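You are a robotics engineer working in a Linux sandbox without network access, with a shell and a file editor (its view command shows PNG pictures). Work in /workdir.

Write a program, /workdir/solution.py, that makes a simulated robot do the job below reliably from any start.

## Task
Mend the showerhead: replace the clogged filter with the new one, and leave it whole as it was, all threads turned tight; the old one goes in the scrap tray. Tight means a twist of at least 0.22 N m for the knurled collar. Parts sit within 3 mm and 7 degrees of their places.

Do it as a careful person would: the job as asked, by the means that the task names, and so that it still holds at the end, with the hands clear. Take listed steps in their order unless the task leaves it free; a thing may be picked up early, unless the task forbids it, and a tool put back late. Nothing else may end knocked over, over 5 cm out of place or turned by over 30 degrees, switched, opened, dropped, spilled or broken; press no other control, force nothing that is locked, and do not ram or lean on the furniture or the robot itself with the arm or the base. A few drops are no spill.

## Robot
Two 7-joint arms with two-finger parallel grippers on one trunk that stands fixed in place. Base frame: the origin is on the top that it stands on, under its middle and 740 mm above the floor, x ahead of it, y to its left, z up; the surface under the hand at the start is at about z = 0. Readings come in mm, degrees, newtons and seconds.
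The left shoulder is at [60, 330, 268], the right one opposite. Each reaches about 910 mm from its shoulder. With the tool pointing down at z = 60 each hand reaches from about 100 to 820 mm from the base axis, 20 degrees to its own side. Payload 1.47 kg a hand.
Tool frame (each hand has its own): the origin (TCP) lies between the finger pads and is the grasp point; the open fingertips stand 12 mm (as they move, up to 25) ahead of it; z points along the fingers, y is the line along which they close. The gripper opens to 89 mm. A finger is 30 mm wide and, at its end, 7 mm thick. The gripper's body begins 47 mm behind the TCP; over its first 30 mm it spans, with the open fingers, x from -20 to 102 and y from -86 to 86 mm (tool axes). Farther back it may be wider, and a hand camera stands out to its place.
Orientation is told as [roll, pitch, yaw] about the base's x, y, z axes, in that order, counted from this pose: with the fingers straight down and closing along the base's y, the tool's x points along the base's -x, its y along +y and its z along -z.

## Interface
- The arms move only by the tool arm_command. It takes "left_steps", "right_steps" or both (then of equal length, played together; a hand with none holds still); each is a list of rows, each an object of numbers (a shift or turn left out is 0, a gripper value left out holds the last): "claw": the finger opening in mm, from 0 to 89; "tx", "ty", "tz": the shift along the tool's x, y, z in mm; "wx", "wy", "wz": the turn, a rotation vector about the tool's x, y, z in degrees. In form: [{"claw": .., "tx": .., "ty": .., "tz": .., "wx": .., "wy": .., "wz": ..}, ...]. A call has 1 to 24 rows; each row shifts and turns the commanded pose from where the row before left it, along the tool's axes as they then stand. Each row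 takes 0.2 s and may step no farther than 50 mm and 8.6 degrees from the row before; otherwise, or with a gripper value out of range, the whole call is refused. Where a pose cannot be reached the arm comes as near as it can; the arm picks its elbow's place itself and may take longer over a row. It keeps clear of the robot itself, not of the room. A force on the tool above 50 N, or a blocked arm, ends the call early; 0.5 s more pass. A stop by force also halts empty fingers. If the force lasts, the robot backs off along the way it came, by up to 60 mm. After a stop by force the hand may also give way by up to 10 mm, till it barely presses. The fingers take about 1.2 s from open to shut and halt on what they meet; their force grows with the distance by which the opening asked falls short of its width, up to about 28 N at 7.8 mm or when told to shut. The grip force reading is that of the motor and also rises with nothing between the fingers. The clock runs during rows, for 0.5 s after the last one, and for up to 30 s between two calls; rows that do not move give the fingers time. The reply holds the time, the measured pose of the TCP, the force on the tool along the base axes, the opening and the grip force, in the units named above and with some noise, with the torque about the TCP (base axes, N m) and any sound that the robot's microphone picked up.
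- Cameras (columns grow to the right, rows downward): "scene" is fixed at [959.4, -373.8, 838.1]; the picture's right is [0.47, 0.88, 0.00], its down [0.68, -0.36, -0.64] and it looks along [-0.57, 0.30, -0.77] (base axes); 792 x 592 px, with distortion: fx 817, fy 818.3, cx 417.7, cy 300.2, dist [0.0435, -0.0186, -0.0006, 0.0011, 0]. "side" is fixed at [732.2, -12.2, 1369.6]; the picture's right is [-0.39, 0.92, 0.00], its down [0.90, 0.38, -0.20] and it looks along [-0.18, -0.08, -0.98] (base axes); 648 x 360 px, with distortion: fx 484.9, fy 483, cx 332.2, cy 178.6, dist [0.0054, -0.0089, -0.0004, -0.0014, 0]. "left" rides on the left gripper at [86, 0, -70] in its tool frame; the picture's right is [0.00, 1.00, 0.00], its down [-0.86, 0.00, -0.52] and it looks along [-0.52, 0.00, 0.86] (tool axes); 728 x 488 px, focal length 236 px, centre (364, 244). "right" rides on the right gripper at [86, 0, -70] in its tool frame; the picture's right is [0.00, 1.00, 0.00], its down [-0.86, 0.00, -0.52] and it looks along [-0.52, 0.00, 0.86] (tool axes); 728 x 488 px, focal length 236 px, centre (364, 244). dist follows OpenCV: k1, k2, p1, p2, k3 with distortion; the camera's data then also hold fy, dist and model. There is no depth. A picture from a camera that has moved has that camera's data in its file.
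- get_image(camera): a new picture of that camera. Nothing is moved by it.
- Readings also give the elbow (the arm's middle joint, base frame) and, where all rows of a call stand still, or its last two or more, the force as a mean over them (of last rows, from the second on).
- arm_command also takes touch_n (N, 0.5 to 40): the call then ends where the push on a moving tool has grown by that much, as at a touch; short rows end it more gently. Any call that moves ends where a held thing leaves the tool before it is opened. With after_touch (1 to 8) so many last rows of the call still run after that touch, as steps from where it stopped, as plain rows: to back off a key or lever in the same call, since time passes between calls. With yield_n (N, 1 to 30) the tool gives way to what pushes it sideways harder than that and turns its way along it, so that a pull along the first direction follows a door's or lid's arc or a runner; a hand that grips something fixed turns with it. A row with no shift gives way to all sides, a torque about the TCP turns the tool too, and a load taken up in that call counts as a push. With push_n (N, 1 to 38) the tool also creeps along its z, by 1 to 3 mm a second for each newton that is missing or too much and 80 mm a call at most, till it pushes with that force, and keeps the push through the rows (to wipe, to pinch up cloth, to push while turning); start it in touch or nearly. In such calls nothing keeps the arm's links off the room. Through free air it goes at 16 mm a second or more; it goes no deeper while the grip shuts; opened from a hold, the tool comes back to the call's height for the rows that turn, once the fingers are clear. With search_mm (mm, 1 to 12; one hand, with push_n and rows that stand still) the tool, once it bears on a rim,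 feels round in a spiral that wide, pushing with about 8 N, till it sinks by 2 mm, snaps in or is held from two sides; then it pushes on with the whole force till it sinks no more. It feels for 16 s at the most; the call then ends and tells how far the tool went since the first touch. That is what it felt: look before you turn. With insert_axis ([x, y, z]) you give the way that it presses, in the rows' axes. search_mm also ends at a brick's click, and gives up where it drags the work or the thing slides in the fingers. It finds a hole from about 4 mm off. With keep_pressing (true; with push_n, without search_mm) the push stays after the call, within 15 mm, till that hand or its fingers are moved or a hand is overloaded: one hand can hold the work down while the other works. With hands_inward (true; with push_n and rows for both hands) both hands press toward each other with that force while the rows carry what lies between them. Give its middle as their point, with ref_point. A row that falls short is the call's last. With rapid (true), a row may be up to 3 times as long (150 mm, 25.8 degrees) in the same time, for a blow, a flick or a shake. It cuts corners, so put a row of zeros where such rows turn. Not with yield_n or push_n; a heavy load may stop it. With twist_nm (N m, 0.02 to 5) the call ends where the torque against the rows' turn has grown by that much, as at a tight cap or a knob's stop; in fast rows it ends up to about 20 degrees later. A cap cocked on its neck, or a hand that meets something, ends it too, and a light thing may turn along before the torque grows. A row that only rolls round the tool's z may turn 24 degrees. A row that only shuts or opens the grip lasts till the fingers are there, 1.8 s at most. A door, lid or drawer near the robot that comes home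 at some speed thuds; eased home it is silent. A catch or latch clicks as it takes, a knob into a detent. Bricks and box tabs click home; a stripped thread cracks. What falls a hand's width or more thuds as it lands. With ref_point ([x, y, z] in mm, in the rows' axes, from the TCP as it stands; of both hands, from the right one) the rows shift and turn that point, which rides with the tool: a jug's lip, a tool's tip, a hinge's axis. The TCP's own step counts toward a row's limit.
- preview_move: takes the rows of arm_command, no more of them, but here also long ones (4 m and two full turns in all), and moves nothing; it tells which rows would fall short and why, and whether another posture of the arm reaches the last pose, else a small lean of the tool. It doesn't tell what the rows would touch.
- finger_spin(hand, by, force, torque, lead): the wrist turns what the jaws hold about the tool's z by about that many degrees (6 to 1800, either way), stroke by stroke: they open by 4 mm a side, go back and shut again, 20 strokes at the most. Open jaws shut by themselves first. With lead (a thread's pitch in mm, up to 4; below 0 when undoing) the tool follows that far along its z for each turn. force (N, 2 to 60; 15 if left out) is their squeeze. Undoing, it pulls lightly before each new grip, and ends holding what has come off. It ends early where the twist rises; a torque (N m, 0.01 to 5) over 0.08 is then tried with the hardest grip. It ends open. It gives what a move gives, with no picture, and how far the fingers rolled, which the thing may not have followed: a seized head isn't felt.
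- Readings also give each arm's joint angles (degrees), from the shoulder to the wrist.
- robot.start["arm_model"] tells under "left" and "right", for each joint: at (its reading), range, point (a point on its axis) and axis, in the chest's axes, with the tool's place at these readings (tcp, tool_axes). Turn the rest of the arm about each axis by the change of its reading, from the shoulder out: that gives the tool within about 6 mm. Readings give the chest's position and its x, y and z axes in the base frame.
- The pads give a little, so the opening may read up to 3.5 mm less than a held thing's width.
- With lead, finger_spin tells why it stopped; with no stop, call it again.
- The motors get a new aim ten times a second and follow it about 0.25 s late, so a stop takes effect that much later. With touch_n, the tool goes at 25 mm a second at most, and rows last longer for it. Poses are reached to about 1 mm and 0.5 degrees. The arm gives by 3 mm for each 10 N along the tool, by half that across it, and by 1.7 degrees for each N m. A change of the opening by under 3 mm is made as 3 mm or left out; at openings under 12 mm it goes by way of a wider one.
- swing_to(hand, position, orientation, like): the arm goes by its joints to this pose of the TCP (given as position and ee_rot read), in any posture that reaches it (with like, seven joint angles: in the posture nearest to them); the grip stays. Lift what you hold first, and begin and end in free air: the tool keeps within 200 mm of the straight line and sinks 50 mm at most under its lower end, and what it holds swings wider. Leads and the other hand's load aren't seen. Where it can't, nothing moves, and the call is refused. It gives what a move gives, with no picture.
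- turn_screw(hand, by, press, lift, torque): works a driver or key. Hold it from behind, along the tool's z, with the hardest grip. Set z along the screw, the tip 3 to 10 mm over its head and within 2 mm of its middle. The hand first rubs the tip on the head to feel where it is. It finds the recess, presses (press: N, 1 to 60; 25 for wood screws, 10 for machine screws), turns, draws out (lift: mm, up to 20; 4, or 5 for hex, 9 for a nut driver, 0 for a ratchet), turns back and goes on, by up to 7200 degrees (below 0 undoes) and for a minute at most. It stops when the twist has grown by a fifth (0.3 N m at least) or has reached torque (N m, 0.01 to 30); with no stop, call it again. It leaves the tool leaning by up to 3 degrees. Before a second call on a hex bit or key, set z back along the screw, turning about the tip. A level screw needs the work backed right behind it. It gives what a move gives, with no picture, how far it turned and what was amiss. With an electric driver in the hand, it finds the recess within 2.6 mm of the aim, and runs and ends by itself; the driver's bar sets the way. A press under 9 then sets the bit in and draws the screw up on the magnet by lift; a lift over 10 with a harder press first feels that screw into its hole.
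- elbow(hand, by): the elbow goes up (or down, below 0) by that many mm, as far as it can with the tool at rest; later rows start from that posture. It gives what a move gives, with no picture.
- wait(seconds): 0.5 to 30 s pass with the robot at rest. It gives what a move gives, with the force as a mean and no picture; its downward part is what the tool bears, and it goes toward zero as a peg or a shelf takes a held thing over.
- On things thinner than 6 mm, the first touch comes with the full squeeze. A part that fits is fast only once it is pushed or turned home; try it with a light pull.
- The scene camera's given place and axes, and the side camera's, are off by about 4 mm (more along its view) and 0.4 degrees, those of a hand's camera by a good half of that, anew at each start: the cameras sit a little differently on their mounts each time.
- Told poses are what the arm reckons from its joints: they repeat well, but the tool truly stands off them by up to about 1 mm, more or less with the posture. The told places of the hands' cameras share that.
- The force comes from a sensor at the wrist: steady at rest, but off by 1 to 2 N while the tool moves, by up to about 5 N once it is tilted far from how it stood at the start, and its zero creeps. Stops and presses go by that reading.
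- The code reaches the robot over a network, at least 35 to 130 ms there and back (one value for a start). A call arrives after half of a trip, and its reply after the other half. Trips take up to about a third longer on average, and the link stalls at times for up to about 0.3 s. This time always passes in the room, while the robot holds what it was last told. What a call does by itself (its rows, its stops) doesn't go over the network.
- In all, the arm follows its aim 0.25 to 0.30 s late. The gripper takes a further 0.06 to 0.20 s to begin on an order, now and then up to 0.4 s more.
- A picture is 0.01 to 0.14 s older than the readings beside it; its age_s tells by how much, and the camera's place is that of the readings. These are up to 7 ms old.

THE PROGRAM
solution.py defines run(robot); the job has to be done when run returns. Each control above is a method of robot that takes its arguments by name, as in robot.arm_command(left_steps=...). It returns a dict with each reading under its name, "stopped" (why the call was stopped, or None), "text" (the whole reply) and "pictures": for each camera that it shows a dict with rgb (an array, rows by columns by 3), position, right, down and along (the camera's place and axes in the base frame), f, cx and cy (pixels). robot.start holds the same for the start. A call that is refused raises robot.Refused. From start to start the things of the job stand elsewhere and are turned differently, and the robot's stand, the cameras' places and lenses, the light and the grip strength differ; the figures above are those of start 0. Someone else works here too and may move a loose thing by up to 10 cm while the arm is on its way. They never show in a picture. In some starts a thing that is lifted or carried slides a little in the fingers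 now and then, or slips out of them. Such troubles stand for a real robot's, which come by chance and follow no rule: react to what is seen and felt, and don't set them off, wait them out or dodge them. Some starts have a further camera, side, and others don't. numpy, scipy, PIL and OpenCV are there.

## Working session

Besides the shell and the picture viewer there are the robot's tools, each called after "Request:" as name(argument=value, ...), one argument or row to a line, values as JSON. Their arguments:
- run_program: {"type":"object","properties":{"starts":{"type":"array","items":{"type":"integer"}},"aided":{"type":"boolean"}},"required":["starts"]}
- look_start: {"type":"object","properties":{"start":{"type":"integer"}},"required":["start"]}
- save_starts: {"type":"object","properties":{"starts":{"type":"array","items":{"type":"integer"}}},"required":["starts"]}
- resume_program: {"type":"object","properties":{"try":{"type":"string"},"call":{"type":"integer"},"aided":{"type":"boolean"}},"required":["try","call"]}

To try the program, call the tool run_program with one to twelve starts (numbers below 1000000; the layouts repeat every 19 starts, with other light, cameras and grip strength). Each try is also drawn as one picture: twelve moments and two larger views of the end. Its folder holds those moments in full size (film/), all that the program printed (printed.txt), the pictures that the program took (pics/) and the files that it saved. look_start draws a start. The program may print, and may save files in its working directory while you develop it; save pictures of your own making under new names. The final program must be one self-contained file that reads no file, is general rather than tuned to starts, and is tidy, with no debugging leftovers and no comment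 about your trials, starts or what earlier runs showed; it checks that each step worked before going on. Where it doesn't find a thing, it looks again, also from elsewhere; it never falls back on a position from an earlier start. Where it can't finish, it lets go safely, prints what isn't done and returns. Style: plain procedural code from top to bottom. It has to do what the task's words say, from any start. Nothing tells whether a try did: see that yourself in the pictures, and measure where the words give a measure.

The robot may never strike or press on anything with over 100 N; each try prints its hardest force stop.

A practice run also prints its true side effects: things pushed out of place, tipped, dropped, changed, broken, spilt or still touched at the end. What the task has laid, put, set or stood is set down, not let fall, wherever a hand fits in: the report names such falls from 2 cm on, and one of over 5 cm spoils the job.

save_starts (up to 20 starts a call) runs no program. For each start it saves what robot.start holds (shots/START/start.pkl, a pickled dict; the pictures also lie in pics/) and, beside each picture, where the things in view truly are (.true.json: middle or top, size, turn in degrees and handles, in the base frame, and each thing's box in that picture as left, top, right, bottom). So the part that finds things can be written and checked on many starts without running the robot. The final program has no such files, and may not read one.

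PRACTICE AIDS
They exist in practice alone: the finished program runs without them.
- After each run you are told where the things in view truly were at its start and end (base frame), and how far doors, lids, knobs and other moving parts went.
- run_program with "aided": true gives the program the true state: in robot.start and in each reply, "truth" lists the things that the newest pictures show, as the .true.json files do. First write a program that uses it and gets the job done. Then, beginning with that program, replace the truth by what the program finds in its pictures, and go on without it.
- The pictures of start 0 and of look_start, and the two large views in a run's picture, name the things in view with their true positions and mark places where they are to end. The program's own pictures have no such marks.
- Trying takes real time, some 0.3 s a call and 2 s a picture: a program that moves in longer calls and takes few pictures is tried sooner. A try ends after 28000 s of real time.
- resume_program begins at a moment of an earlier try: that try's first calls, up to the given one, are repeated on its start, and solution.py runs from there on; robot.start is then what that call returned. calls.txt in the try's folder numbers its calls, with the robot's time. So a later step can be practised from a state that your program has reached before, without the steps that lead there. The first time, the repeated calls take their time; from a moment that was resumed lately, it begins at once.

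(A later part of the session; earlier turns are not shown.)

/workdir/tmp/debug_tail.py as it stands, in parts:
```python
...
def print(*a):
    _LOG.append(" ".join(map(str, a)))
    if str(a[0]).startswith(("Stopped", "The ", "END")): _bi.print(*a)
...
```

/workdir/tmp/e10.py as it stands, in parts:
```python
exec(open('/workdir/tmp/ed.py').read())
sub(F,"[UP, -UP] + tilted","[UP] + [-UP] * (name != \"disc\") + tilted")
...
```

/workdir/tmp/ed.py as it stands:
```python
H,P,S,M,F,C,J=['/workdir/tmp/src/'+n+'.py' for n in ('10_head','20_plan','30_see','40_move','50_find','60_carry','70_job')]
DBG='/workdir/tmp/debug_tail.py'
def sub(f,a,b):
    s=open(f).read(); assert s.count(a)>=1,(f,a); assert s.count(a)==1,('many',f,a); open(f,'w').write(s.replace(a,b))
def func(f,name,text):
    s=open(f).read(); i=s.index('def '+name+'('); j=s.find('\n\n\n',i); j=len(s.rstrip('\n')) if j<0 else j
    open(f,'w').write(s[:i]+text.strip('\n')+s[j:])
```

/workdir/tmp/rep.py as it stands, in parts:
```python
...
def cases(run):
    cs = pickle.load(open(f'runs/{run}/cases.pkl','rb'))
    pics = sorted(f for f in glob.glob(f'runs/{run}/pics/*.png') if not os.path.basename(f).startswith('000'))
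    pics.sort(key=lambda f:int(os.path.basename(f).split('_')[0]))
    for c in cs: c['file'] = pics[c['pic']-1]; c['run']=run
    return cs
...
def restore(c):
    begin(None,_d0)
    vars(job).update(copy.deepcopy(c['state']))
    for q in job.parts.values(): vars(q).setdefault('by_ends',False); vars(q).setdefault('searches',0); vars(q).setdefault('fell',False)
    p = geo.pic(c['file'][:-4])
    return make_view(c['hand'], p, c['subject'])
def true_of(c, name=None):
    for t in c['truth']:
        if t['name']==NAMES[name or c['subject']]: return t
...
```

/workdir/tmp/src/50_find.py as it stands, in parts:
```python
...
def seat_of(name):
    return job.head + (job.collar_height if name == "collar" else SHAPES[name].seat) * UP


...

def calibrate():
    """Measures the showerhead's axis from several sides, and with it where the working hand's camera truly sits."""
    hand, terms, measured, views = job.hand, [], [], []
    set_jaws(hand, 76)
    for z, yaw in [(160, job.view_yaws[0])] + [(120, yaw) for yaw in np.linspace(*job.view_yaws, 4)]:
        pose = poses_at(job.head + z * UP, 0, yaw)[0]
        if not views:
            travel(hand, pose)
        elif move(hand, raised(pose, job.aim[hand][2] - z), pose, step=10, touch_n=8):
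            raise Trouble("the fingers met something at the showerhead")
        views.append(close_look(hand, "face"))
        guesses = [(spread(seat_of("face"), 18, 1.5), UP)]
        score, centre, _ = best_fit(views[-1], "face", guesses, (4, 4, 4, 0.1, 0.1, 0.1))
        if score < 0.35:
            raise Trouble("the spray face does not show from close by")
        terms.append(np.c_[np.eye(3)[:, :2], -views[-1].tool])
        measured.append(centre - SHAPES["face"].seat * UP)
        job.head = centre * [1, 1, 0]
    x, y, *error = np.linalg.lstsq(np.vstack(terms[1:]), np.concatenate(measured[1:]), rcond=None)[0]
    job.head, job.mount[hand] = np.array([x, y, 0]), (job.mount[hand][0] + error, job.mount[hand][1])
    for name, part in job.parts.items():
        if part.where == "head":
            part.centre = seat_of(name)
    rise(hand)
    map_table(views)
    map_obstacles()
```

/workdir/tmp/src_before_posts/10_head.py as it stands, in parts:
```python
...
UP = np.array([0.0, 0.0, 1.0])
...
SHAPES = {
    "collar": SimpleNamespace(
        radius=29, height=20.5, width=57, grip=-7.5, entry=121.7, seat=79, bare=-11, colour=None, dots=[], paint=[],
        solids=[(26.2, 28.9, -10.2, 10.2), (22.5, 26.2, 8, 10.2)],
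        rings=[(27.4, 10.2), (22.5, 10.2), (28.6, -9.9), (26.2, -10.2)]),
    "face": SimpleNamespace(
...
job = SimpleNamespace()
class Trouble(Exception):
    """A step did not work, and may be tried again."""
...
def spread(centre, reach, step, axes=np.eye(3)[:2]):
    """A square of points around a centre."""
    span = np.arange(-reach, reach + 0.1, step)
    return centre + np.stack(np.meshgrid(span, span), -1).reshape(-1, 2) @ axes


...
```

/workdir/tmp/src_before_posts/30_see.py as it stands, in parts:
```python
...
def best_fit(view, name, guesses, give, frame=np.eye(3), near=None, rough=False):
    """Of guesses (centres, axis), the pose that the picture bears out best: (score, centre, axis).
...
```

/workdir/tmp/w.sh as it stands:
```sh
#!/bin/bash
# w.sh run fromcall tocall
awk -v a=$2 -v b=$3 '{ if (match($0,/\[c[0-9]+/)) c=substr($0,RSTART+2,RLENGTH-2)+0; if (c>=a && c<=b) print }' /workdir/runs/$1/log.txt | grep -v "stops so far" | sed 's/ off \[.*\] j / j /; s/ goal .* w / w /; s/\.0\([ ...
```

```bash
cd /workdir && grep -h "error" runs/0[345]*/log.txt | awk '{print}' | sed 's/TRUE.*//' | sort | uniq | awk '{print}' | cut -c1-130 | tail -100; cat tmp/dev.py
```

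```text
   head [174.6, 49.5, 0.0] error [85.57, -0.51, -72.54] [0.91, 0.8, 0.82, 0.77, 0.78] 
   head [174.7, -0.4, 0.0] error [84.28, 1.59, -68.58] [0.94, 0.88, 0.89, 0.87, 0.82] 
   head [174.8, 150.1, 0.0] error [87.47, -0.15, -74.21] [0.74, 0.75, 0.77, 0.71, 0.76] 
   head [174.8, 50.1, 0.0] error [83.58, -1.98, -68.74] [0.88, 0.87, 0.88, 0.81, 0.84] 
   head [174.9, -0.2, 0.0] error [84.51, -1.42, -70.15] [0.89, 0.89, 0.85, 0.8, 0.83] 
   head [174.9, 0.3, 0.0] error [83.65, 0.15, -70.31] [0.87, 0.83, 0.82, 0.75, 0.73] 
   head [174.9, 150.0, 0.0] error [85.77, 0.62, -70.56] [0.76, 0.78, 0.86, 0.8, 0.78] 
   head [175.1, 0.0, 0.0] error [83.07, -0.6, -68.04] [0.79, 0.82, 0.78, 0.84, 0.82] 
   head [175.2, 150.2, 0.0] error [84.49, -1.49, -72.69] [0.74, 0.78, 0.8, 0.79, 0.74] 
   head [175.3, -0.8, 0.0] error [87.72, 0.86, -69.29] [0.79, 0.77, 0.77, 0.85, 0.89] 
   head [175.5, 49.4, 0.0] error [83.64, 0.93, -66.31] [0.9, 0.84, 0.84, 0.78, 0.8] 
   head [175.5, 50.1, 0.0] error [86.64, -0.9, -72.03] [0.9, 0.81, 0.85, 0.79, 0.77] 
   head [224.8, 100.2, 0.0] error [84.59, -0.47, -70.76] [0.91, 0.89, 0.77, 0.78, 0.82] 
   head [224.8, 50.1, 0.0] error [86.46, -0.21, -70.69] [0.83, 0.82, 0.82, 0.89, 0.83] 
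   head [224.9, 0.0, 0.0] error [87.85, 0.44, -71.67] [0.85, 0.83, 0.78, 0.89, 0.85] 
   head [224.9, 0.2, 0.0] error [84.13, -0.15, -68.92] [0.87, 0.8, 0.82, 0.9, 0.82] 
   head [224.9, 0.2, 0.0] error [85.15, 0.83, -69.76] [0.82, 0.79, 0.81, 0.88, 0.94] 
   head [224.9, 50.1, 0.0] error [89.35, 0.19, -71.46] [0.81, 0.81, 0.81, 0.88, 0.92] 
   head [224.9, 99.8, 0.0] error [86.28, 2.02, -69.69] [0.92, 0.85, 0.82, 0.73, 0.85] 
   head [225.0, -99.7, 0.0] error [86.87, 1.79, -71.85] [0.83, 0.82, 0.82, 0.9, 0.81] 
   head [225.0, -99.9, 0.0] error [87.25, 1.22, -70.72] [0.84, 0.83, 0.82, 0.9, 0.8] 
   head [225.0, 99.9, 0.0] error [84.23, -0.01, -71.1] [0.92, 0.9, 0.8, 0.81, 0.81] 
   head [225.2, -0.4, 0.0] error [87.16, 1.66, -73.49] [0.87, 0.82, 0.8, 0.9, 0.84] 
   head [225.2, -99.9, 0.0] error [84.04, 1.8, -67.35] [0.85, 0.82, 0.79, 0.88, 0.8] 
   head [225.2, 50.2, 0.0] error [87.67, 1.08, -69.71] [0.86, 0.77, 0.76, 0.84, 0.86] 
   head [225.3, 100.2, 0.0] error [84.95, 0.34, -70.82] [0.9, 0.87, 0.83, 0.72, 0.83] 
   head [225.4, 0.0, 0.0] error [82.67, -1.73, -67.93] [0.88, 0.86, 0.79, 0.9, 0.84] 
   head [226.5, -100.7, 0.0] error [86.17, 0.58, -67.8] [0.83, 0.56, 0.79, 0.87, 0.81] 
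   head [274.7, -250.1, 0.0] error [87.61, -0.1, -69.93] [0.87, 0.84, 0.78, 0.81, 0.84] 
   head [274.8, -249.7, 0.0] error [83.71, 1.04, -68.44] [0.78, 0.75, 0.82, 0.84, 0.82] 
   head [274.8, -250.0, 0.0] error [84.38, 0.53, -71.96] [0.84, 0.79, 0.83, 0.83, 0.84] 
   head [275.0, -249.9, 0.0] error [84.3, 0.48, -71.73] [0.84, 0.79, 0.84, 0.83, 0.86] 
   head [275.2, -249.9, 0.0] error [86.6, 2.69, -68.08] [0.75, 0.77, 0.73, 0.78, 0.8] 
   head [275.4, -249.9, 0.0] error [84.08, -0.43, -72.8] [0.83, 0.8, 0.76, 0.81, 0.84] 
   head [275.4, -250.1, 0.0] error [88.19, 1.06, -74.43] [0.89, 0.86, 0.78, 0.84, 0.81] 
   head [275.5, -249.5, 0.0] error [86.62, -2.03, -68.61] [0.76, 0.7, 0.79, 0.75, 0.78] 
   head [275.5, -249.7, 0.0] error [88.77, -0.01, -70.54] [0.89, 0.78, 0.84, 0.9, 0.84] 
   head [299.5, 194.2, 0.0] error [87.61, 0.26, -72.43] [0.88, 0.81, 0.83, 0.8, 0.72] 
   head [299.6, 194.7, 0.0] error [88.24, -0.31, -71.5] [0.91, 0.86, 0.8, 0.76, 0.78] 
   head [300.3, 194.4, 0.0] error [86.47, 1.91, -73.97] [0.91, 0.84, 0.84, 0.78, 0.8] 
   head [300.4, 194.4, 0.0] error [84.9, 1.61, -67.14] [0.91, 0.86, 0.83, 0.75, 0.76] 
   head [300.5, 194.3, 0.0] error [88.93, -0.74, -70.37] [0.92, 0.62, 0.67, 0.48, 0.54] 
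   head [300.7, 194.1, 0.0] error [83.77, -0.1, -71.93] [0.87, 0.83, 0.75, 0.73, 0.72] 
   head [300.8, 194.3, 0.0] error [84.03, -1.36, -68.97] [0.9, 0.88, 0.82, 0.76, 0.75] 
   head [301.2, 194.2, 0.0] error [82.54, 0.65, -70.57] [0.92, 0.89, 0.82, 0.76, 0.79] 
   head [301.4, 194.5, 0.0] error [84.45, 0.35, -69.92] [0.91, 0.89, 0.81, 0.8, 0.83] 
   head [399.5, -75.9, 0.0] error [86.05, 1.02, -72.49] [0.68, 0.77, 0.8, 0.82, 0.85] 
   head [399.7, -74.9, 0.0] error [83.23, -1.13, -67.84] [0.67, 0.71, 0.77, 0.77, 0.76] 
   head [399.7, -75.1, 0.0] error [85.99, 1.77, -72.49] [0.74, 0.67, 0.72, 0.79, 0.65] 
   head [399.9, -75.0, 0.0] error [88.06, -0.7, -71.44] [0.76, 0.83, 0.83, 0.83, 0.93] 
   head [400.0, -75.0, 0.0] error [85.49, 1.99, -68.18] [0.71, 0.8, 0.84, 0.8, 0.88] 
   head [400.1, -75.2, 0.0] error [85.25, 1.46, -70.18] [0.71, 0.84, 0.82, 0.82, 0.87] 
   head [400.3, -75.5, 0.0] error [80.75, -1.24, -66.84] [0.79, 0.78, 0.78, 0.74, 0.83] 
   head [400.3, -75.5, 0.0] error [84.9, 2.08, -69.08] [0.79, 0.8, 0.83, 0.84, 0.75] 
   head [400.4, -76.0, 0.0] error [83.8, -1.05, -70.52] [0.73, 0.77, 0.84, 0.8, 0.81] 
   head [498.4, -74.6, 0.0] error [87.28, 3.98, -74.28] [0.86, 0.83, 0.78, 0.77, 0.5] 
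   head [499.0, -74.8, 0.0] error [86.68, 0.13, -70.34] [0.85, 0.84, 0.79, 0.8, 0.9] 
   head [499.4, -74.9, 0.0] error [86.05, -0.55, -72.73] [0.78, 0.79, 0.77, 0.73, 0.75] 
   head [499.5, -74.8, 0.0] error [87.01, -2.01, -71.35] [0.77, 0.74, 0.79, 0.74, 0.74] 
   head [499.6, -75.0, 0.0] error [85.59, -0.88, -67.25] [0.77, 0.75, 0.79, 0.78, 0.85] 
   head [499.7, -75.0, 0.0] error [86.55, -0.9, -74.37] [0.8, 0.79, 0.81, 0.8, 0.84] 
   head [499.9, -75.1, 0.0] error [89.28, 0.56, -70.43] [0.82, 0.76, 0.7, 0.7, 0.76] 
   head [500.0, -75.1, 0.0] error [86.14, -0.93, -68.18] [0.8, 0.78, 0.73, 0.8, 0.75] 
   head [500.0, -75.4, 0.0] error [87.31, -1.0, -72.38] [0.72, 0.76, 0.83, 0.71, 0.83] 
   head [500.0, -75.5, 0.0] error [82.53, -1.42, -68.74] [0.84, 0.81, 0.81, 0.79, 0.75] 
   head [500.3, -74.9, 0.0] error [89.2, 0.48, -72.13] [0.86, 0.82, 0.82, 0.79, 0.77] 
   head [500.9, -75.3, 0.0] error [85.69, 0.16, -69.02] [0.84, 0.8, 0.79, 0.79, 0.75] 
   head [549.7, -24.3, 0.0] error [87.35, 1.17, -73.07] [0.89, 0.78, 0.84, 0.78, 0.82] 
   head [549.8, -27.0, 0.0] error [86.52, 2.54, -67.81] [0.85, 0.81, 0.83, 0.54, 0.78] 
   head [550.1, -25.0, 0.0] error [85.47, -0.94, -68.17] [0.86, 0.82, 0.85, 0.81, 0.79] 
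   head [550.1, -25.1, 0.0] error [88.65, -1.91, -70.51] [0.8, 0.75, 0.76, 0.73, 0.76] 
   head [74.8, -100.1, 0.0] error [85.14, 0.93, -70.98] [0.96, 0.86, 0.93, 0.86, 0.74] 
   head [74.9, -99.8, 0.0] error [85.65, -1.14, -69.44] [0.93, 0.8, 0.91, 0.88, 0.7] 
   head [75.0, -100.2, 0.0] error [86.19, 1.28, -69.65] [0.79, 0.82, 0.84, 0.85, 0.77] 
   head [75.0, -99.8, 0.0] error [87.12, -1.56, -72.97] [0.92, 0.84, 0.84, 0.86, 0.7] 
   head [75.9, -98.9, 0.0] error [86.56, 1.16, -73.97] [0.95, 0.82, 0.79, 0.87, 0.74] 
import sys,os,glob,json,pickle,time,re
sys.path.insert(0,'/workdir/tmp')
exec(''.join(open(f).read() for f in sorted(glob.glob('/workdir/tmp/src/[0-9]*.py'))))
import geo
def truth_of(s):
    T={}
    for f in glob.glob(f'shots/{s}/pics/*.true.json'):
        for x in json.load(open(f))['things']: T[x['name']]=x
    return T
def draw(im,view,name,centre,axis,col=(0,0,255),sc=1):
    p,_,_=outline(name,centre,axis,view.eye,1.5)
    uv,ok=in_sight(view,centre+p)
    for (u,v),o in zip((uv+.5)*sc-.5,ok):
        if o and 0<=v<im.shape[0]-1 and 0<=u<im.shape[1]-1: im[int(round(v)),int(round(u))]=col
def crop(view,name,centre,axis,txt='',half=60,sc=3):
    im=cv2.resize(np.clip(view.rgb[:,:,::-1]*1.2,0,255).astype(np.uint8),None,fx=sc,fy=sc,interpolation=cv2.INTER_CUBIC)
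    draw(im,view,name,centre,axis,sc=sc)
    u,v=(project(view,centre)[0]*sc).astype(int); h=half*sc
    im=cv2.copyMakeBorder(im,h,h,h,h,0); u=min(max(u,0),im.shape[1]-2*h); v=min(max(v,0),im.shape[0]-2*h)
    im=im[v:v+2*h,u:u+2*h].copy(); cv2.putText(im,txt,(3,12),0,.42,(0,255,255),1); return im
def sheet(ims,cols,out):
    while len(ims)%cols: ims.append(np.zeros_like(ims[0]))
    cv2.imwrite(out,np.vstack([np.hstack(ims[i:i+cols]) for i in range(0,len(ims),cols)]))
```

```bash
cd /workdir && cat > tmp/t_cal.py <<'EOF'
exec(open('/workdir/tmp/rep.py').read())
import multiprocessing as mp
def one(run):
    try:
        cs=[c for c in cases(run)]
    except Exception as e: return None
    cs=[c for c in cs if c['subject']=='face' and c['state']['parts']['collar'].where=='head' and c['pic']<=22][:5]
    if len(cs)<5 or [c['pic'] for c in cs]!=list(range(cs[0]['pic'],cs[0]['pic']+5)): return None
    out=[]
    T=np.array(true_of(cs[0])['centre'])
    for mode in sys.argv[1].split(','):
        terms,meas,sc=[],[],[]; t=time.time()
        for c in cs:
            v=restore(c)
            if mode=='old': g=[(spread(seat_of("face"),18,1.5),UP)]
            if mode=='z': g=[(spread(seat_of("face")+z*UP,18,1.5),UP) for z in np.arange(-6,6.1,2)]
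            if mode=='z3': g=[(spread(seat_of("face")+z*UP,15,1.2),UP) for z in np.arange(-6,6.1,1.5)]
            s,ce,_=best_fit(v,'face',g,(4,4,4,.1,.1,.1)); sc.append(s)
            terms.append(np.c_[np.eye(3)[:,:2],-v.tool]); meas.append(ce-SHAPES['face'].seat*UP)
        A,b=np.vstack(terms[1:]),np.concatenate(meas[1:]); x=np.linalg.lstsq(A,b,rcond=None)[0]
        out.append(f"{mode} {np.round(sc,2)} head {(x[:2]-T[:2]).round(1)} err {x[2:].round(1)} res {abs(A@x-b).max():.1f} t{time.time()-t:.0f}")
    return run+' | '+' | '.join(out)
if __name__=='__main__':
    runs=sys.argv[2:] or [r[5:] for r in sorted(glob.glob('runs/0[345]*')) if os.path.exists(r+'/cases.pkl') and 'error' in open(r+'/log.txt').read()]
    with mp.Pool(os.cpu_count()) as p:
        for r in p.imap(one,runs):
            if r: print(r,flush=True)
EOF
nproc; OMP_NUM_THREADS=1 timeout 570 python3 tmp/t_cal.py old,z > tmp/cal1.txt; wc -l tmp/cal1.txt; cat tmp/cal1.txt | sed 's/  */ /g' | cut -c1-190
```

```text
2
0 tmp/cal1.txtTraceback (most recent call last):
  File "/workdir/tmp/t_cal.py", line 24, in <module>
    runs=sys.argv[2:] or [r[5:] for r in sorted(glob.glob('runs/0[345]*')) if os.path.exists(r+'/cases.pkl') and 'error' in open(r+'/log.txt').read()]
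                                                                                                                            ~~~~^^^^^^^^^^^^^^
FileNotFoundError: [Errno 2] No such file or directory: 'runs/030_start0/log.txt'
```

```bash
cd /workdir && sed -i "s|if os.path.exists(r+'/cases.pkl') and|if os.path.exists(r+'/cases.pkl') and os.path.exists(r+'/log.txt') and|" tmp/t_cal.py; OMP_NUM_THREADS=1 timeout 570 python3 tmp/t_cal.py old,z > tmp/cal1.txt; wc -l tmp/cal1.txt; cat tmp/cal1.txt | sed 's/  */ /g' | cut -c1-190
```

```text
76 tmp/cal1.txt
031_start20 | old [0.87 0.84 0.78 0.81 0.84] head [-0.3 -0.1] err [ 1.5 0.4 -0.8] res 0.1 t2 | z [0.87 0.84 0.78 0.81 0.84] head [-0.3 -0.1] err [ 1.5 0.4 -0.8] res 0.1 t7
031_start22 | old [0.9 0.87 0.83 0.72 0.83] head [0.3 0.2] err [-0.4 0.3 -1.2] res 0.2 t2 | z [0.9 0.87 0.83 0.72 0.83] head [0.3 0.1] err [-0.4 0.3 -1.2] res 0.3 t7
031_start23 | old [0.83 0.82 0.82 0.89 0.83] head [-0.2 0.1] err [ 0.8 -0.1 -1.2] res 0.1 t2 | z [0.83 0.82 0.82 0.89 0.83] head [-0.2 0.1] err [ 0.7 -0.1 -1.1] res 0.1 t7
031_start24 | old [0.83 0.82 0.82 0.9 0.81] head [0. 0.3] err [ 1.2 2.4 -2.6] res 0.2 t2 | z [0.83 0.82 0.82 0.9 0.81] head [0. 0.3] err [ 1.1 2.4 -2.6] res 0.2 t7
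031_start25 | old [0.79 0.82 0.78 0.84 0.82] head [0.1 0. ] err [-3.1 -1. 0.9] res 0.2 t2 | z [0.79 0.82 0.78 0.84 0.82] head [0. 0.1] err [-3.2 -1. 1. ] res 0.2 t7
031_start26 | old [0.77 0.74 0.79 0.74 0.74] head [-0.5 0.2] err [ 0.9 -2.2 -1.8] res 0.2 t2 | z [0.77 0.74 0.79 0.74 0.74] head [-0.5 0.1] err [ 1. -2.2 -1.9] res 0.2 t7
033_start27 | old [0.96 0.86 0.93 0.86 0.74] head [-0.2 -0.1] err [-0.8 0.6 -1.9] res 0.2 t2 | z [0.96 0.86 0.93 0.86 0.74] head [-0.2 -0.1] err [-0.8 0.6 -1.9] res 0.2 t7
033_start28 | old [0.91 0.86 0.83 0.75 0.76] head [-0.6 0.4] err [-1.1 2. 2.5] res 0.2 t2 | z [0.91 0.86 0.83 0.75 0.76] head [-0.5 0.4] err [-1.2 2. 2.6] res 0.2 t7
033_start29 | old [0.73 0.77 0.84 0.8 0.81] head [ 0.4 -1. ] err [-1.3 -1.8 -0.7] res 0.2 t2 | z [0.73 0.77 0.85 0.8 0.81] head [ 0.3 -1. ] err [-1.3 -1.8 -0.7] res 0.2 t7
033_start30 | old [0.85 0.83 0.78 0.89 0.85] head [-0.1 0. ] err [ 2.3 0. -2.6] res 0.2 t2 | z [0.85 0.83 0.78 0.89 0.85] head [-0.1 -0.1] err [ 2.3 0. -2.6] res 0.2 t7
033_start31 | old [0.92 0.89 0.82 0.76 0.79] head [0.2 0.2] err [-2.3 -0.1 -0.8] res 0.3 t2 | z [0.92 0.89 0.82 0.76 0.79] head [0.1 0.2] err [-2.4 -0.1 -0.8] res 0.4 t7
033_start32 | old [0.86 0.82 0.82 0.79 0.77] head [0.3 0.1] err [ 3.1 1.3 -2.9] res 0.2 t2 | z [0.86 0.82 0.82 0.79 0.77] head [0.3 0.1] err [ 3.2 1.3 -2.9] res 0.1 t6
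033_start33 | old [0.88 0.87 0.88 0.81 0.84] head [-0.2 0.1] err [-1.5 -2.5 0.9] res 0.1 t2 | z [0.88 0.87 0.88 0.81 0.84] head [-0.2 0. ] err [-1.5 -2.5 0.9] res 0.2 t7
033_start34 | old [0.89 0.86 0.78 0.84 0.81] head [ 0.4 -0.1] err [ 2.5 0.9 -5.3] res 0.2 t2 | z [0.89 0.86 0.78 0.84 0.81] head [ 0.3 -0.1] err [ 2.5 0.9 -5.3] res 0.2 t7
033_start35 | old [0.89 0.78 0.84 0.78 0.82] head [-0.3 0.7] err [ 2.3 1.5 -3.2] res 0.2 t4 | z [0.89 0.78 0.85 0.78 0.82] head [-0.3 0.8] err [ 2.3 1.5 -3.2] res 0.2 t9
038_start38 | old [0.79 0.78 0.78 0.74 0.83] head [ 0.3 -0.5] err [-6. -0.7 2.5] res 0.2 t4 | z [0.8 0.78 0.78 0.74 0.83] head [ 0.4 -0.5] err [-6. -0.7 2.5] res 0.2 t8
038_start39 | old [0.75 0.77 0.73 0.78 0.8 ] head [0.2 0.1] err [1.1 3. 0.7] res 0.2 t3 | z [0.75 0.77 0.73 0.78 0.8 ] head [0.2 0.1] err [1. 3. 0.8] res 0.2 t8
038_start40 | old [0.8 0.78 0.73 0.8 0.75] head [-0. -0.1] err [ 0.6 -0.2 1. ] res 0.3 t4 | z [0.81 0.78 0.73 0.8 0.75] head [-0.1 -0.1] err [ 0.7 -0.2 0.9] res 0.3 t9
038_start41 | old [0.91 0.89 0.77 0.78 0.82] head [-0.2 0.2] err [-0.6 -0.6 -1.2] res 0.3 t5 | z [0.91 0.89 0.77 0.78 0.82] head [-0.3 0.2] err [-0.6 -0.6 -1.1] res 0.3 t7
038_start42 | old [0.81 0.81 0.81 0.88 0.92] head [-0.1 0.1] err [ 3.3 0.2 -2.1] res 0.3 t4 | z [0.82 0.81 0.81 0.88 0.92] head [-0.1 0.1] err [ 3.3 0.2 -2. ] res 0.2 t7
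038_start43 | old [0.83 0.56 0.79 0.87 0.81] head [ 1.5 -0.7] err [0.3 0.8 1.4] res 3.6 t3 | z [0.83 0.85 0.79 0.87 0.81] head [0. 0.1] err [-1.5 0.6 2.7] res 0.1 t7
038_start44 | old [0.89 0.89 0.85 0.8 0.83] head [-0.1 -0.2] err [-1.6 -1.8 -0.4] res 0.1 t4 | z [0.89 0.89 0.85 0.8 0.83] head [-0.1 -0.2] err [-1.6 -1.8 -0.4] res 0.1 t9
038_start45 | old [0.78 0.79 0.77 0.73 0.75] head [-0.6 0.1] err [-0.5 0.1 -3.3] res 0.1 t3 | z [0.78 0.79 0.77 0.73 0.75] head [-0.6 0.1] err [-0.3 0.1 -3.4] res 0.2 t8
038_start46 | old [0.79 0.82 0.84 0.85 0.77] head [ 0. -0.2] err [ 1.1 1. -0.5] res 0.2 t3 | z [0.79 0.82 0.84 0.85 0.77] head [-0. -0.2] err [ 1.1 1. -0.4] res 0.3 t7
038_start47 | old [0.91 0.84 0.84 0.78 0.8 ] head [-0.7 0.4] err [ 1.2 2.6 -4.3] res 0.2 t2 | z [0.91 0.84 0.84 0.78 0.8 ] head [-0.7 0.4] err [ 1.2 2.6 -4.3] res 0.2 t8
038_start49 | old [0.88 0.86 0.79 0.9 0.84] head [0.4 0. ] err [-2.5 -1.9 1.8] res 0.1 t2 | z [0.88 0.86 0.8 0.9 0.84] head [ 0.4 -0. ] err [-2.6 -1.9 2. ] res 0.2 t8
038_start52 | old [0.9 0.81 0.85 0.79 0.77] head [0.5 0.1] err [ 1. -0.3 -2.3] res 0.2 t3 | z [0.9 0.81 0.85 0.79 0.77] head [0.5 0.1] err [ 1.1 -0.3 -2.3] res 0.3 t8
041_start48 | old [0.71 0.84 0.82 0.82 0.87] head [ 0.1 -0.2] err [-0.8 1.4 -0.5] res 0.1 t4 | z [0.71 0.84 0.82 0.82 0.87] head [ 0.1 -0.2] err [-0.9 1.4 -0.4] res 0.1 t8
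041_start50 | old [0.91 0.89 0.81 0.8 0.83] head [0.4 0.5] err [-0.7 0.6 -0.2] res 0.2 t4 | z [0.91 0.89 0.81 0.8 0.83] head [0.3 0.5] err [-0.8 0.6 -0.1] res 0.2 t7
041_start51 | old [0.84 0.81 0.81 0.79 0.75] head [ 0. -0.5] err [-3.4 -0.7 0.7] res 0.1 t2 | z [0.84 0.81 0.81 0.79 0.75] head [ 0.1 -0.5] err [-3.4 -0.7 0.6] res 0.1 t7
041_start53 | old [0.84 0.79 0.84 0.83 0.86] head [0. 0.1] err [-2. 0.1 -2.5] res 0.1 t3 | z [0.84 0.79 0.84 0.83 0.86] head [0. 0.1] err [-2. 0.1 -2.5] res 0.1 t8
041_start54 | old [0.85 0.81 0.83 0.54 0.78] head [-0.2 -2. ] err [1.5 2.7 2. ] res 3.3 t2 | z [0.85 0.81 0.83 0.78 0.78] head [ 0.4 -0.9] err [0.3 2.2 3.2] res 0.2 t8
041_start55 | old [0.74 0.78 0.8 0.79 0.74] head [0.2 0.2] err [-1.9 -2. -3.7] res 0.2 t3 | z [0.74 0.78 0.8 0.79 0.74] head [0.1 0. ] err [-1.8 -1.9 -3.8] res 0.4 t8
041_start56 | old [0.67 0.71 0.77 0.77 0.76] head [-0.3 0.1] err [-1.7 -0.8 1.6] res 0.2 t4 | z [0.67 0.71 0.77 0.77 0.76] head [-0.3 0.2] err [-1.7 -0.8 1.6] res 0.3 t9
041_start58 | old [0.83 0.8 0.76 0.81 0.84] head [0.4 0.1] err [-3. -0.7 -4.4] res 0.2 t4 | z [0.83 0.8 0.76 0.81 0.84] head [0.4 0.1] err [-3. -0.7 -4.4] res 0.2 t8
041_start59 | old [0.82 0.76 0.7 0.7 0.76] head [-0.1 -0.1] err [ 3.8 -0.1 -0.8] res 0.2 t3 | z [0.82 0.76 0.7 0.7 0.76] head [-0. -0.1] err [ 3.9 -0.1 -0.9] res 0.2 t11
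041_start60 | old [0.92 0.85 0.82 0.73 0.85] head [-0.1 -0.2] err [ 0.2 2.3 -0.1] res 0.2 t3 | z [0.92 0.85 0.82 0.73 0.85] head [-0.1 -0.2] err [ 0.1 2.3 -0. ] res 0.2 t8
041_start62 | old [0.85 0.82 0.79 0.88 0.8 ] head [0.2 0.1] err [-1.1 1.9 1.7] res 0.1 t5 | z [0.85 0.82 0.79 0.88 0.8 ] head [0.2 0.1] err [-1.2 2. 1.8] res 0.2 t13
041_start63 | old [0.94 0.88 0.89 0.87 0.82] head [-0.3 -0.4] err [-0.5 2. 1. ] res 0.2 t5 | z [0.94 0.88 0.89 0.87 0.82] head [-0.3 -0.4] err [-0.6 2. 1.1] res 0.2 t12
042_start53 | old [0.84 0.79 0.83 0.83 0.84] head [-0.2 0. ] err [-1.9 0.1 -2.8] res 0.3 t3 | z [0.84 0.79 0.84 0.83 0.84] head [-0.2 -0. ] err [-1.9 0.1 -2.8] res 0.3 t7
042_start64 | old [0.77 0.75 0.79 0.78 0.85] head [-0.4 -0. ] err [-0.7 -0.4 2.2] res 0.3 t3 | z [0.77 0.75 0.79 0.78 0.85] head [-0.3 -0. ] err [-0.7 -0.4 2.2] res 0.3 t6
042_start65 | old [0.95 0.82 0.79 0.87 0.74] head [0.9 1.1] err [ 0.5 1.6 -4.8] res 2.2 t2 | z [0.95 0.82 0.79 0.87 0.74] head [0.9 1.1] err [ 0.4 1.6 -4.8] res 2.2 t8
042_start66 | old [0.88 0.81 0.83 0.8 0.72] head [-1.5 0.2] err [ 2.2 1. -3.2] res 2.0 t3 | z [0.88 0.81 0.83 0.8 0.77] head [-0.4 0.7] err [ 3.3 1. -4. ] res 0.5 t9
042_start67 | old [0.71 0.8 0.84 0.8 0.88] head [ 0. -0.] err [-0.9 1.9 1. ] res 0.2 t3 | z [0.71 0.8 0.85 0.8 0.88] head [0. 0.] err [-1. 1.9 1.1] res 0.2 t9
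042_start68 | old [0.87 0.8 0.82 0.9 0.82] head [-0.1 0.2] err [-1.2 -0.4 0.5] res 0.2 t3 | z [0.88 0.8 0.82 0.9 0.82] head [-0.1 0.2] err [-1.3 -0.3 0.6] res 0.2 t8
042_start69 | old [0.87 0.83 0.75 0.73 0.72] head [-0.3 0.1] err [-1.2 0.2 -2.4] res 0.2 t3 | z [0.87 0.83 0.75 0.73 0.72] head [-0.4 0.1] err [-1.2 0.2 -2.5] res 0.2 t9
042_start70 | old [0.86 0.83 0.78 0.77 0.5 ] head [-1.6 0.4] err [ 2.4 3.9 -5.1] res 2.8 t4 | z [0.86 0.83 0.78 0.77 0.76] head [-0.2 -0.3] err [ 4. 4.1 -6.1] res 0.2 t7
042_start71 | old [0.9 0.84 0.84 0.78 0.8 ] head [ 0.5 -0.6] err [-1.9 0.1 3.1] res 0.1 t3 | z [0.9 0.85 0.84 0.78 0.8 ] head [ 0.5 -0.6] err [-2. 0.1 3.2] res 0.2 t6
042_start72 | old [0.76 0.7 0.79 0.75 0.78] head [0.5 0.5] err [ 0.4 -2.3 0.9] res 0.2 t2 | z [0.76 0.7 0.79 0.75 0.78] head [0.5 0.5] err [ 0.4 -2.3 1. ] res 0.2 t7
042_start73 | old [0.8 0.75 0.76 0.73 0.76] head [ 0.1 -0.1] err [ 3.1 -2.7 -1.1] res 0.2 t4 | z [0.83 0.75 0.76 0.73 0.76] head [ 0.1 -0.1] err [ 3.2 -2.7 -1.1] res 0.2 t7
042_start74 | old [0.76 0.78 0.86 0.8 0.78] head [-0.1 0. ] err [ 1. 1.2 -1.1] res 0.3 t2 | z [0.76 0.78 0.86 0.8 0.78] head [-0.2 -0. ] err [ 0.9 1.2 -1. ] res 0.2 t7
043_start75 | old [0.79 0.8 0.83 0.84 0.75] head [ 0.3 -0.5] err [-0.5 2.9 0.4] res 0.3 t2 | z [0.79 0.8 0.83 0.84 0.75] head [ 0.3 -0.5] err [-0.5 2.9 0.4] res 0.4 t7
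043_start76 | old [0.74 0.67 0.72 0.79 0.65] head [-0.3 -0.1] err [ 1. 1.1 -3.1] res 1.4 t3 | z [0.74 0.7 0.72 0.79 0.65] head [-0.5 0.6] err [ 1.9 0.9 -3.7] res 0.2 t7
043_start77 | old [0.78 0.75 0.82 0.84 0.82] head [-0.2 0.3] err [-2.1 1. 0.7] res 0.1 t3 | z [0.78 0.75 0.82 0.84 0.82] head [-1.2 -0.1] err [-3.3 1.3 1.4] res 1.7 t12
043_start78 | old [0.85 0.84 0.79 0.8 0.9 ] head [-1. 0.2] err [ 1.5 -0.6 -1. ] res 0.2 t4 | z [0.89 0.84 0.79 0.8 0.9 ] head [-1.1 0.2] err [ 1.5 -0.7 -1. ] res 0.2 t11
043_start79 | old [0.92 0.9 0.8 0.81 0.81] head [ 0. -0.1] err [-2.2 -0.2 -1.5] res 0.4 t2 | z [0.92 0.9 0.8 0.81 0.81] head [ 0. -0.1] err [-2.2 -0.2 -1.4] res 0.4 t7
043_start80 | old [0.86 0.77 0.76 0.84 0.86] head [0.2 0.2] err [ 1.9 0.8 -0.4] res 0.2 t3 | z [0.86 0.77 0.76 0.84 0.86] head [0.2 0.1] err [ 1.8 0.8 -0.3] res 0.1 t7
043_start81 | old [0.84 0.83 0.82 0.9 0.8 ] head [-0. 0.1] err [ 1.2 1.2 -1.5] res 0.1 t2 | z [0.84 0.83 0.82 0.9 0.8 ] head [-0. 0.1] err [ 1.2 1.2 -1.5] res 0.2 t7
043_start82 | old [0.79 0.77 0.77 0.85 0.89] head [ 0.3 -0.8] err [2.2 0.9 0.1] res 0.1 t3 | z [0.79 0.78 0.78 0.85 0.89] head [ 0.3 -0.8] err [2.1 0.9 0.2] res 0.1 t7
043_start83 | old [0.72 0.76 0.83 0.71 0.83] head [ 0. -0.4] err [ 1.4 -2. -3. ] res 0.1 t2 | z [0.74 0.76 0.83 0.71 0.83] head [ 0.1 -0.5] err [ 1.5 -2. -3.1] res 0.2 t7
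043_start84 | old [0.93 0.8 0.91 0.88 0.7 ] head [-0.1 0.2] err [-0.4 -0.7 -0.3] res 0.1 t4 | z [0.94 0.8 0.91 0.88 0.7 ] head [-0.1 0.2] err [-0.4 -0.7 -0.3] res 0.1 t8
043_start85 | old [0.9 0.88 0.82 0.76 0.75] head [-0.2 0.3] err [-1.8 -2.4 0.4] res 0.2 t3 | z [0.9 0.88 0.82 0.77 0.75] head [-0.2 0.3] err [-1.8 -2.4 0.5] res 0.3 t10
043_start86 | old [0.76 0.83 0.83 0.83 0.93] head [-0.1 0. ] err [ 2.4 -0.3 -2.1] res 0.1 t3 | z [0.76 0.83 0.83 0.83 0.93] head [-0.1 0.1] err [ 2.4 -0.3 -2.1] res 0.1 t6
045_start201 | old [0.82 0.79 0.81 0.88 0.94] head [-0.1 0.2] err [-0.9 0.8 -0.6] res 0.2 t2 | z [0.82 0.79 0.81 0.88 0.94] head [-0.1 0.2] err [-1. 0.8 -0.5] res 0.2 t7
054_start120 | old [0.87 0.83 0.82 0.75 0.73] head [-0.1 0.3] err [-1.8 0.4 -0.9] res 0.1 t3 | z [0.87 0.83 0.82 0.75 0.73] head [-0.1 0.3] err [-1.8 0.4 -0.9] res 0.1 t7
054_start121 | old [0.8 0.79 0.81 0.8 0.84] head [-0.3 -0. ] err [ 0.8 -1.8 -4.5] res 0.2 t3 | z [0.8 0.79 0.81 0.8 0.84] head [-0.2 -0. ] err [ 0.9 -1.8 -4.5] res 0.2 t7
054_start122 | old [0.92 0.84 0.84 0.86 0.7 ] head [0. 0.2] err [ 0.9 -1.8 -4. ] res 0.1 t3 | z [0.92 0.84 0.84 0.86 0.73] head [0.8 1.1] err [-0.2 -2. -3.2] res 2.4 t6
054_start123 | old [0.92 0.62 0.67 0.48 0.54] head [-0.5 0.3] err [ 3. -0.3 -0.6] res 1.8 t2 | z [0.92 0.9 0.79 0.84 0.76] head [-1. 0.7] err [-2.4 -0.9 4. ] res 0.1 t7
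054_start124 | old [0.68 0.77 0.8 0.82 0.85] head [-0.5 -0.9] err [ 0.4 1.6 -2.8] res 0.2 t3 | z [0.68 0.77 0.8 0.82 0.85] head [-0.5 -0.9] err [ 0.5 1.6 -2.8] res 0.3 t7
054_start125 | old [0.87 0.82 0.8 0.9 0.84] head [ 0.2 -0.4] err [ 1.4 2.1 -3.8] res 0.2 t3 | z [0.87 0.82 0.8 0.9 0.84] head [ 0.1 -0.5] err [ 1.4 2.1 -3.8] res 0.3 t6
054_start126 | old [0.91 0.86 0.8 0.76 0.78] head [-1.4 0.7] err [ 2.5 -1.3 -2.2] res 0.1 t2 | z [0.91 0.86 0.8 0.76 0.78] head [-1.4 0.7] err [ 2.6 -1.3 -2.3] res 0.2 t6
054_start127 | old [0.84 0.8 0.79 0.79 0.75] head [ 0.9 -0.3] err [-0.9 -0.4 0.4] res 0.5 t2 | z [0.84 0.8 0.79 0.79 0.75] head [ 0.9 -0.2] err [-0.8 -0.4 0.4] res 0.3 t6
054_start128 | old [0.91 0.8 0.82 0.77 0.78] head [-0.4 -0.5] err [ 0.6 -1. -3.4] res 0.2 t2 | z [0.91 0.8 0.82 0.77 0.78] head [-0.4 -0.5] err [ 0.7 -1. -3.4] res 0.2 t6
054_start129 | old [0.89 0.78 0.84 0.9 0.84] head [0.5 0.3] err [ 3.5 -1. -0.9] res 0.2 t2 | z [0.89 0.79 0.84 0.9 0.85] head [0.4 0.3] err [ 3.4 -0.9 -0.8] res 0.3 t6
054_start130 | old [0.86 0.82 0.85 0.81 0.79] head [0.1 0. ] err [-0.2 0.1 1.1] res 0.2 t2 | z [0.86 0.82 0.85 0.81 0.79] head [ 0.1 -0. ] err [-0.3 0.1 1.2] res 0.2 t6
054_start131 | old [0.74 0.75 0.77 0.71 0.76] head [-0.2 0.1] err [ 1.4 -0.7 -4.9] res 0.2 t2 | z [0.74 0.76 0.77 0.71 0.76] head [-0.2 0.1] err [ 1.5 -0.8 -5. ] res 0.2 t6
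```

```bash
cd /workdir && python3 - <<'EOF'
exec(open('/workdir/tmp/ed.py').read())
sub(F,'''def calibrate():
''','''def agreed_solution(terms, measured):
    """Solves the equations of several measurements, without the one that disagrees if one does: (misfit, solution)."""
    fits = []
    for left_out in range(len(terms), -1, -1):
        a, b = (np.concatenate(rows[:left_out] + rows[left_out + 1:]) for rows in (terms, measured))
        solution = np.linalg.lstsq(a, b, rcond=None)[0]
        fits.append((max(abs(a @ solution - b).max(), 0.6), solution))
    return min(fits, key=lambda fit: fit[0])


def calibrate():
''')
sub(F,'''        guesses = [(spread(seat_of("face"), 18, 1.5), UP)]
''','''        guesses = [(spread(seat_of("face") + off * UP, 18, 1.5), UP) for off in range(-6, 9, 2)]
''')
sub(F,'''    x, y, *error = np.linalg.lstsq(np.vstack(terms[1:]), np.concatenate(measured[1:]), rcond=None)[0]
''','''    misfit, (x, y, *error) = agreed_solution(terms[1:], measured[1:])
    if misfit > 1 and job.doubt < 1:
        raise Trouble("the views of the spray face do not agree")
''')
EOF
tmp/w.sh 054_start128 175 400 215 | grep -v "ROUTE\|preview" | head -100
```

```text
grip  [c176 p29 t340] old filter [0.73,0.73] in hand [-1.1,0,34.1] 0.4 change [-0.7,0,1] -> [171.6,-132.4,104] TRUE [173,-131,105] tilt 0 yaw -91.0
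tray [c178 p31 t340] [172,-132,117.5] was [172,-132,117.5] [[172,-130,4],None]
TEST SLIP [c180 p31 t346] old filter [172,-133,89] pitch 0 w 0.0
LOSE [c182 p31 t351] old filter slipped out of the fingers [] [171.9,-133.2,89.1] TRUE [173,-131,105] tilt 0 yaw -91.0
Trouble: the old filter slipped out of the fingers.
spot [c186 p35 t351] old filter 0.29 ([174,-93,21.5],[0.38,-0.92,0])
travel [c189 p35 t365] left [260,30,420,0,0,-117] j [20,-23,27,105,10,96,109] elb 63
travel [c192 p35 t370] right [410,-130,340,0,0,-176] j [22,-14,7,114,2,81,24] elb 9
spot [c196 p39 t370] old filter 0.26 ([205,21,17.5],[-0,-1,0])
travel [c198 p39 t382] left [260,30,420,0,0,-146] j [25,-22,23,105,9,95,81] elb 52
travel [c200 p39 t384] right [410,-130,340,0,0,-160] j [24,-15,5,114,1,81,9] elb 7
spot [c204 p43 t384] old filter 0.22 ([188,159,30],[0,0,1])
travel [c206 p43 t395] left [260,30,420,0,0,-135] j [23,-23,25,105,9,96,92] elb 57
travel [c208 p43 t399] right [410,-130,340,0,0,156] j [19,-15,10,114,2,81,51] elb 13
spot [c212 p47 t399] old filter 0.25 ([188,159,30],[0,0,1])
make_way left [460,180,420,-0,-0,205] j [15,-7,5,93,1,94,45] elb [73.9,322.1,565]
travel [c218 p47 t418] right [188,159,100,0,0,140] j [43,20,34,118,-15,46,126] elb 50
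sight [c220 p48 t419] old filter right [0.25,0.51] table [185.8,158.6,30.2] [0.36,-0.28,0.89] TRUE [169,-88,21] tilt 91 yaw -174.0
travel [c223 p48 t432] right [186,159,104,0,0,-219] j [43,19,34,118,-15,47,125] elb 49
sight [c225 p49 t433] old filter right [0.46,0.61] table [195.9,150.1,30] [0,0,1] TRUE [169,-88,21] tilt 91 yaw -174.0
Trouble: the old filter lies otherwise than was thought.
travel [c228 p49 t444] right [196,150,150,0,0,-110] j [24,17,53,117,-17,54,16] elb 62
sight [c230 p50 t445] old filter right [0.3,0.74] table [183.9,178.1,34.6] [0.12,0.22,0.97] TRUE [169,-88,21] tilt 91 yaw -174.0
Trouble: the old filter lies otherwise than was thought.
travel [c235 p50 t465] right [184,178,108,0,0,61] j [54,20,23,114,-10,48,-158] elb 34
sight [c237 p51 t466] old filter right [0.3,0.68] table [170.9,160.6,28.5] [-0.21,-0.33,0.92] TRUE [169,-88,21] tilt 91 yaw -174.0
Trouble: the old filter lies otherwise than was thought.
travel [c241 p51 t484] right [170,159,105,0,15,-123] j [62,10,16,133,-19,25,37] elb 14
sight [c243 p52 t485] old filter right [0.51,0.61] table [182.6,181.3,30] [-0,-0,1] TRUE [169,-88,21] tilt 91 yaw -174.0
Trouble: the old filter lies otherwise than was thought.
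make_way left [-190,680,420,0,0,300] j [-14,-54,-57,88,-50,117,35] elb [-163.9,318.9,464.1]
make_way left [-190,680,420,0,0,300] j [-60,-14,-56,92,-11,95,4] elb [2.2,317,560]
make_way left [-190,730,420,-0,-0,298] j [-60,4,-65,83,4,96,-7] elb [41.1,393,558]
travel [c261 p52 t516] right [183,181,103,0,0,-5] j [59,20,18,114,-9,47,-92] elb 28
sight [c263 p53 t517] old filter right [0.25,0.59] table [162.1,174.2,29.2] [-0.36,0.04,0.93] TRUE [169,-88,21] tilt 91 yaw -174.0
Trouble: the old filter lies otherwise than was thought.
make_way left [-190,730,420,-0,-0,298] j [-60,4,-65,83,4,96,-7] elb [41.1,392,557.8]
make_way left [-190,730,420,-0,-0,298] j [-60,4,-65,83,4,95,-7] elb [40.2,389.9,559]
Trouble: the right hand finds no way to [ 162.  174.  103.    0.    0. -186.].
travel [c275 p53 t540] right [162,174,103,0,0,-366] j [60,18,19,116,-8,46,-90] elb 27
sight [c277 p54 t541] old filter right [0.35,0.58] table [158.4,171.7,29.3] [-0.43,0.07,0.9] TRUE [169,-88,21] tilt 91 yaw -174.0
move [c279 p54 t551] False [158.5,171.7,62.2,0,-0.1,-8.8] w 54.4 
sight [c281 p55 t552] old filter right [0.36] table [159.5,172,29.3] [-0.44,0.07,0.89] TRUE [169,-88,21] tilt 91 yaw -174.0
LOSE [c283 p55 t556] old filter was not between the jaws [] [159.5,172,29.3] TRUE [169,-88,21] tilt 91 yaw -174.0
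Trouble: the old filter was not between the jaws.
make_way right [459,-280,340,-0,0,-229] j [11,-15,-3,114,-1,81,57] elb [35,-338.1,565.1]
travel [c292 p55 t576] left [360,80,420,0,0,-137] j [4,-17,29,100,8,94,75] elb 45
travel [c294 p55 t580] right [360,-130,340,0,0,135] j [21,-24,10,121,4,82,75] elb 25
spot [c298 p59 t580] old filter 0.21 ([167,-93,21.5],[0,1,0])
make_way left [460,130,420,-0,-0,196] j [2,-3,23,89,1,95,41] elb [89.9,308,563]
travel [c305 p59 t601] right [176,169,100,0,15,-5] j [61,20,12,114,14,51,-112] elb 17
sight [c307 p60 t602] disc right [0.96] table [173.4,170.1,4.5] [-0,-0,1] TRUE [174,170,5] tilt 0 yaw -135.0
move [c309 p60 t608] False [174.2,170.2,28.7,0,15.1,-5] w 53.6 
sight [c311 p61 t610] disc right [0.96] table [173.3,169.8,4.4] [-0,-0,1] TRUE [174,170,5] tilt 0 yaw -135.0
TEST SLIP [c314 p61 t615] disc [173,170,42] pitch 15 w 0.0
LOSE [c316 p61 t619] disc slipped out of the fingers [] [173.2,169.7,41.7] TRUE [174,170,5] tilt 0 yaw -135.0
Trouble: the disc slipped out of the fingers.
travel [c319 p61 t623] left [360,130,420,0,0,167] j [7,-22,20,105,7,95,13] elb 44
travel [c322 p61 t631] right [210,-30,340,0,0,167] j [39,-29,18,124,9,84,67] elb 56
spot [c326 p65 t631] old filter 0.25 ([158,14,27.5],[-1,0,0])
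make_way right [460,-180,340,0,0,-219] j [21,-10,-0,110,-0,81,60] elb [60.1,-330.1,566.2]
travel [c332 p65 t651] left [158,14,153,0,0,60] j [43,-24,30,151,15,52,-59] elb 62
sight [c334 p66 t652] old filter left [0.35,0.42] table [154.4,26.8,27.5] [1,0.01,0.02] TRUE [169,-88,21] tilt 91 yaw -174.0
spot PULL [c338 p70 t652] old filter [154.4,26.8,27.5] [1,0.01,0.02]
travel [c343 p70 t677] left [143,10,143,0,-2,235] j [47,-24,28,153,18,48,116] elb 58
Trouble: the left arm was held up: stopped in row 22 (left hand): the force on the tool passed its limit at 50 N (the readings are from after the stop); the commanded pose is now the measured one.
spot PULL [c349 p74 t684] old filter [154.4,26.8,27.5] [1,0.01,0.02]
travel [c353 p74 t700] left [151,22,143,0,-2,56] j [72,-21,3,153,-1,50,-50] elb 5
move [c354 p74 t705] False [151.6,22.2,35,0.1,-2.4,55.5] w 84.1 
spot PULLED [c357 p74 t712] False [154.4,26.8,27.5] [1,0.01,0.02] TRUE [169,-88,21] tilt 91 yaw -174.0
LOSE [c357 p74 t712] old filter cannot be taken where it seems to be [] [154.4,26.8,27.5] TRUE [169,-88,21] tilt 91 yaw -174.0
Trouble: the old filter cannot be taken where it seems to be.
travel [c360 p74 t719] left [310,30,340,0,0,-114] j [28,-18,18,116,6,81,111] elb 32
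travel [c362 p74 t723] right [510,-80,420,0,0,91] j [25,11,5,71,-1,98,120] elb 3
spot [c366 p78 t723] old filter 0.26 ([199,83,27.5],[-0.92,0.38,0])
make_way left [460,230,340,-0,-0,212] j [23,-13,-8,112,-2,81,48] elb [48.8,342,565]
travel [c372 p78 t742] right [199,83,153,0,0,220] j [46,-1,26,131,0,50,31] elb 2
LOSE [c374 p79 t744] old filter is not where it was expected [0.26,0.39] [199,83,27.5] TRUE [169,-88,21] tilt 91 yaw -174.0
travel [c376 p79 t754] left [460,80,340,0,0,-99] j [26,-1,6,100,0,81,113] elb 1
travel [c378 p79 t759] right [460,-280,340,0,0,-56] j [39,-17,-27,114,-8,81,-110] elb 42
spot [c382 p83 t759] old filter 0.33 ([174,-93,21.5],[0.38,-0.92,0])
travel [c385 p83 t774] right [174,-93,100,0,0,0] j [66,-30,-2,168,-2,42,-114] elb 5
sight [c387 p84 t775] old filter right [0.48,0.49] tray [168.5,-95.6,21.5] [0.26,-0.97,-0] TRUE [169,-88,21] tilt 91 yaw -174.0
== [c387 p84 t775] put_together [] cpu 251
travel [c390 p84 t786] right [271,123,103,0,0,250] j [57,15,9,120,-4,45,-2] elb 10
sight [c392 p85 t787] new filter right [0.73] table [271.2,131.8,30] [-0.01,0.01,1] TRUE [272,133,30] tilt 0 yaw -155.0
move [c394 p85 t792] False [271,132,63,0.2,0,-109.8] w 54.0 
sight [c396 p86 t793] new filter right [0.75] table [271.3,132,29.8] [-0,0.01,1] TRUE [272,133,30] tilt 0 yaw -155.0
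travel [c400 p86 t801] right [159,7,191,0,0,-110] j [62,-21,11,144,5,57,-1] elb 21
```

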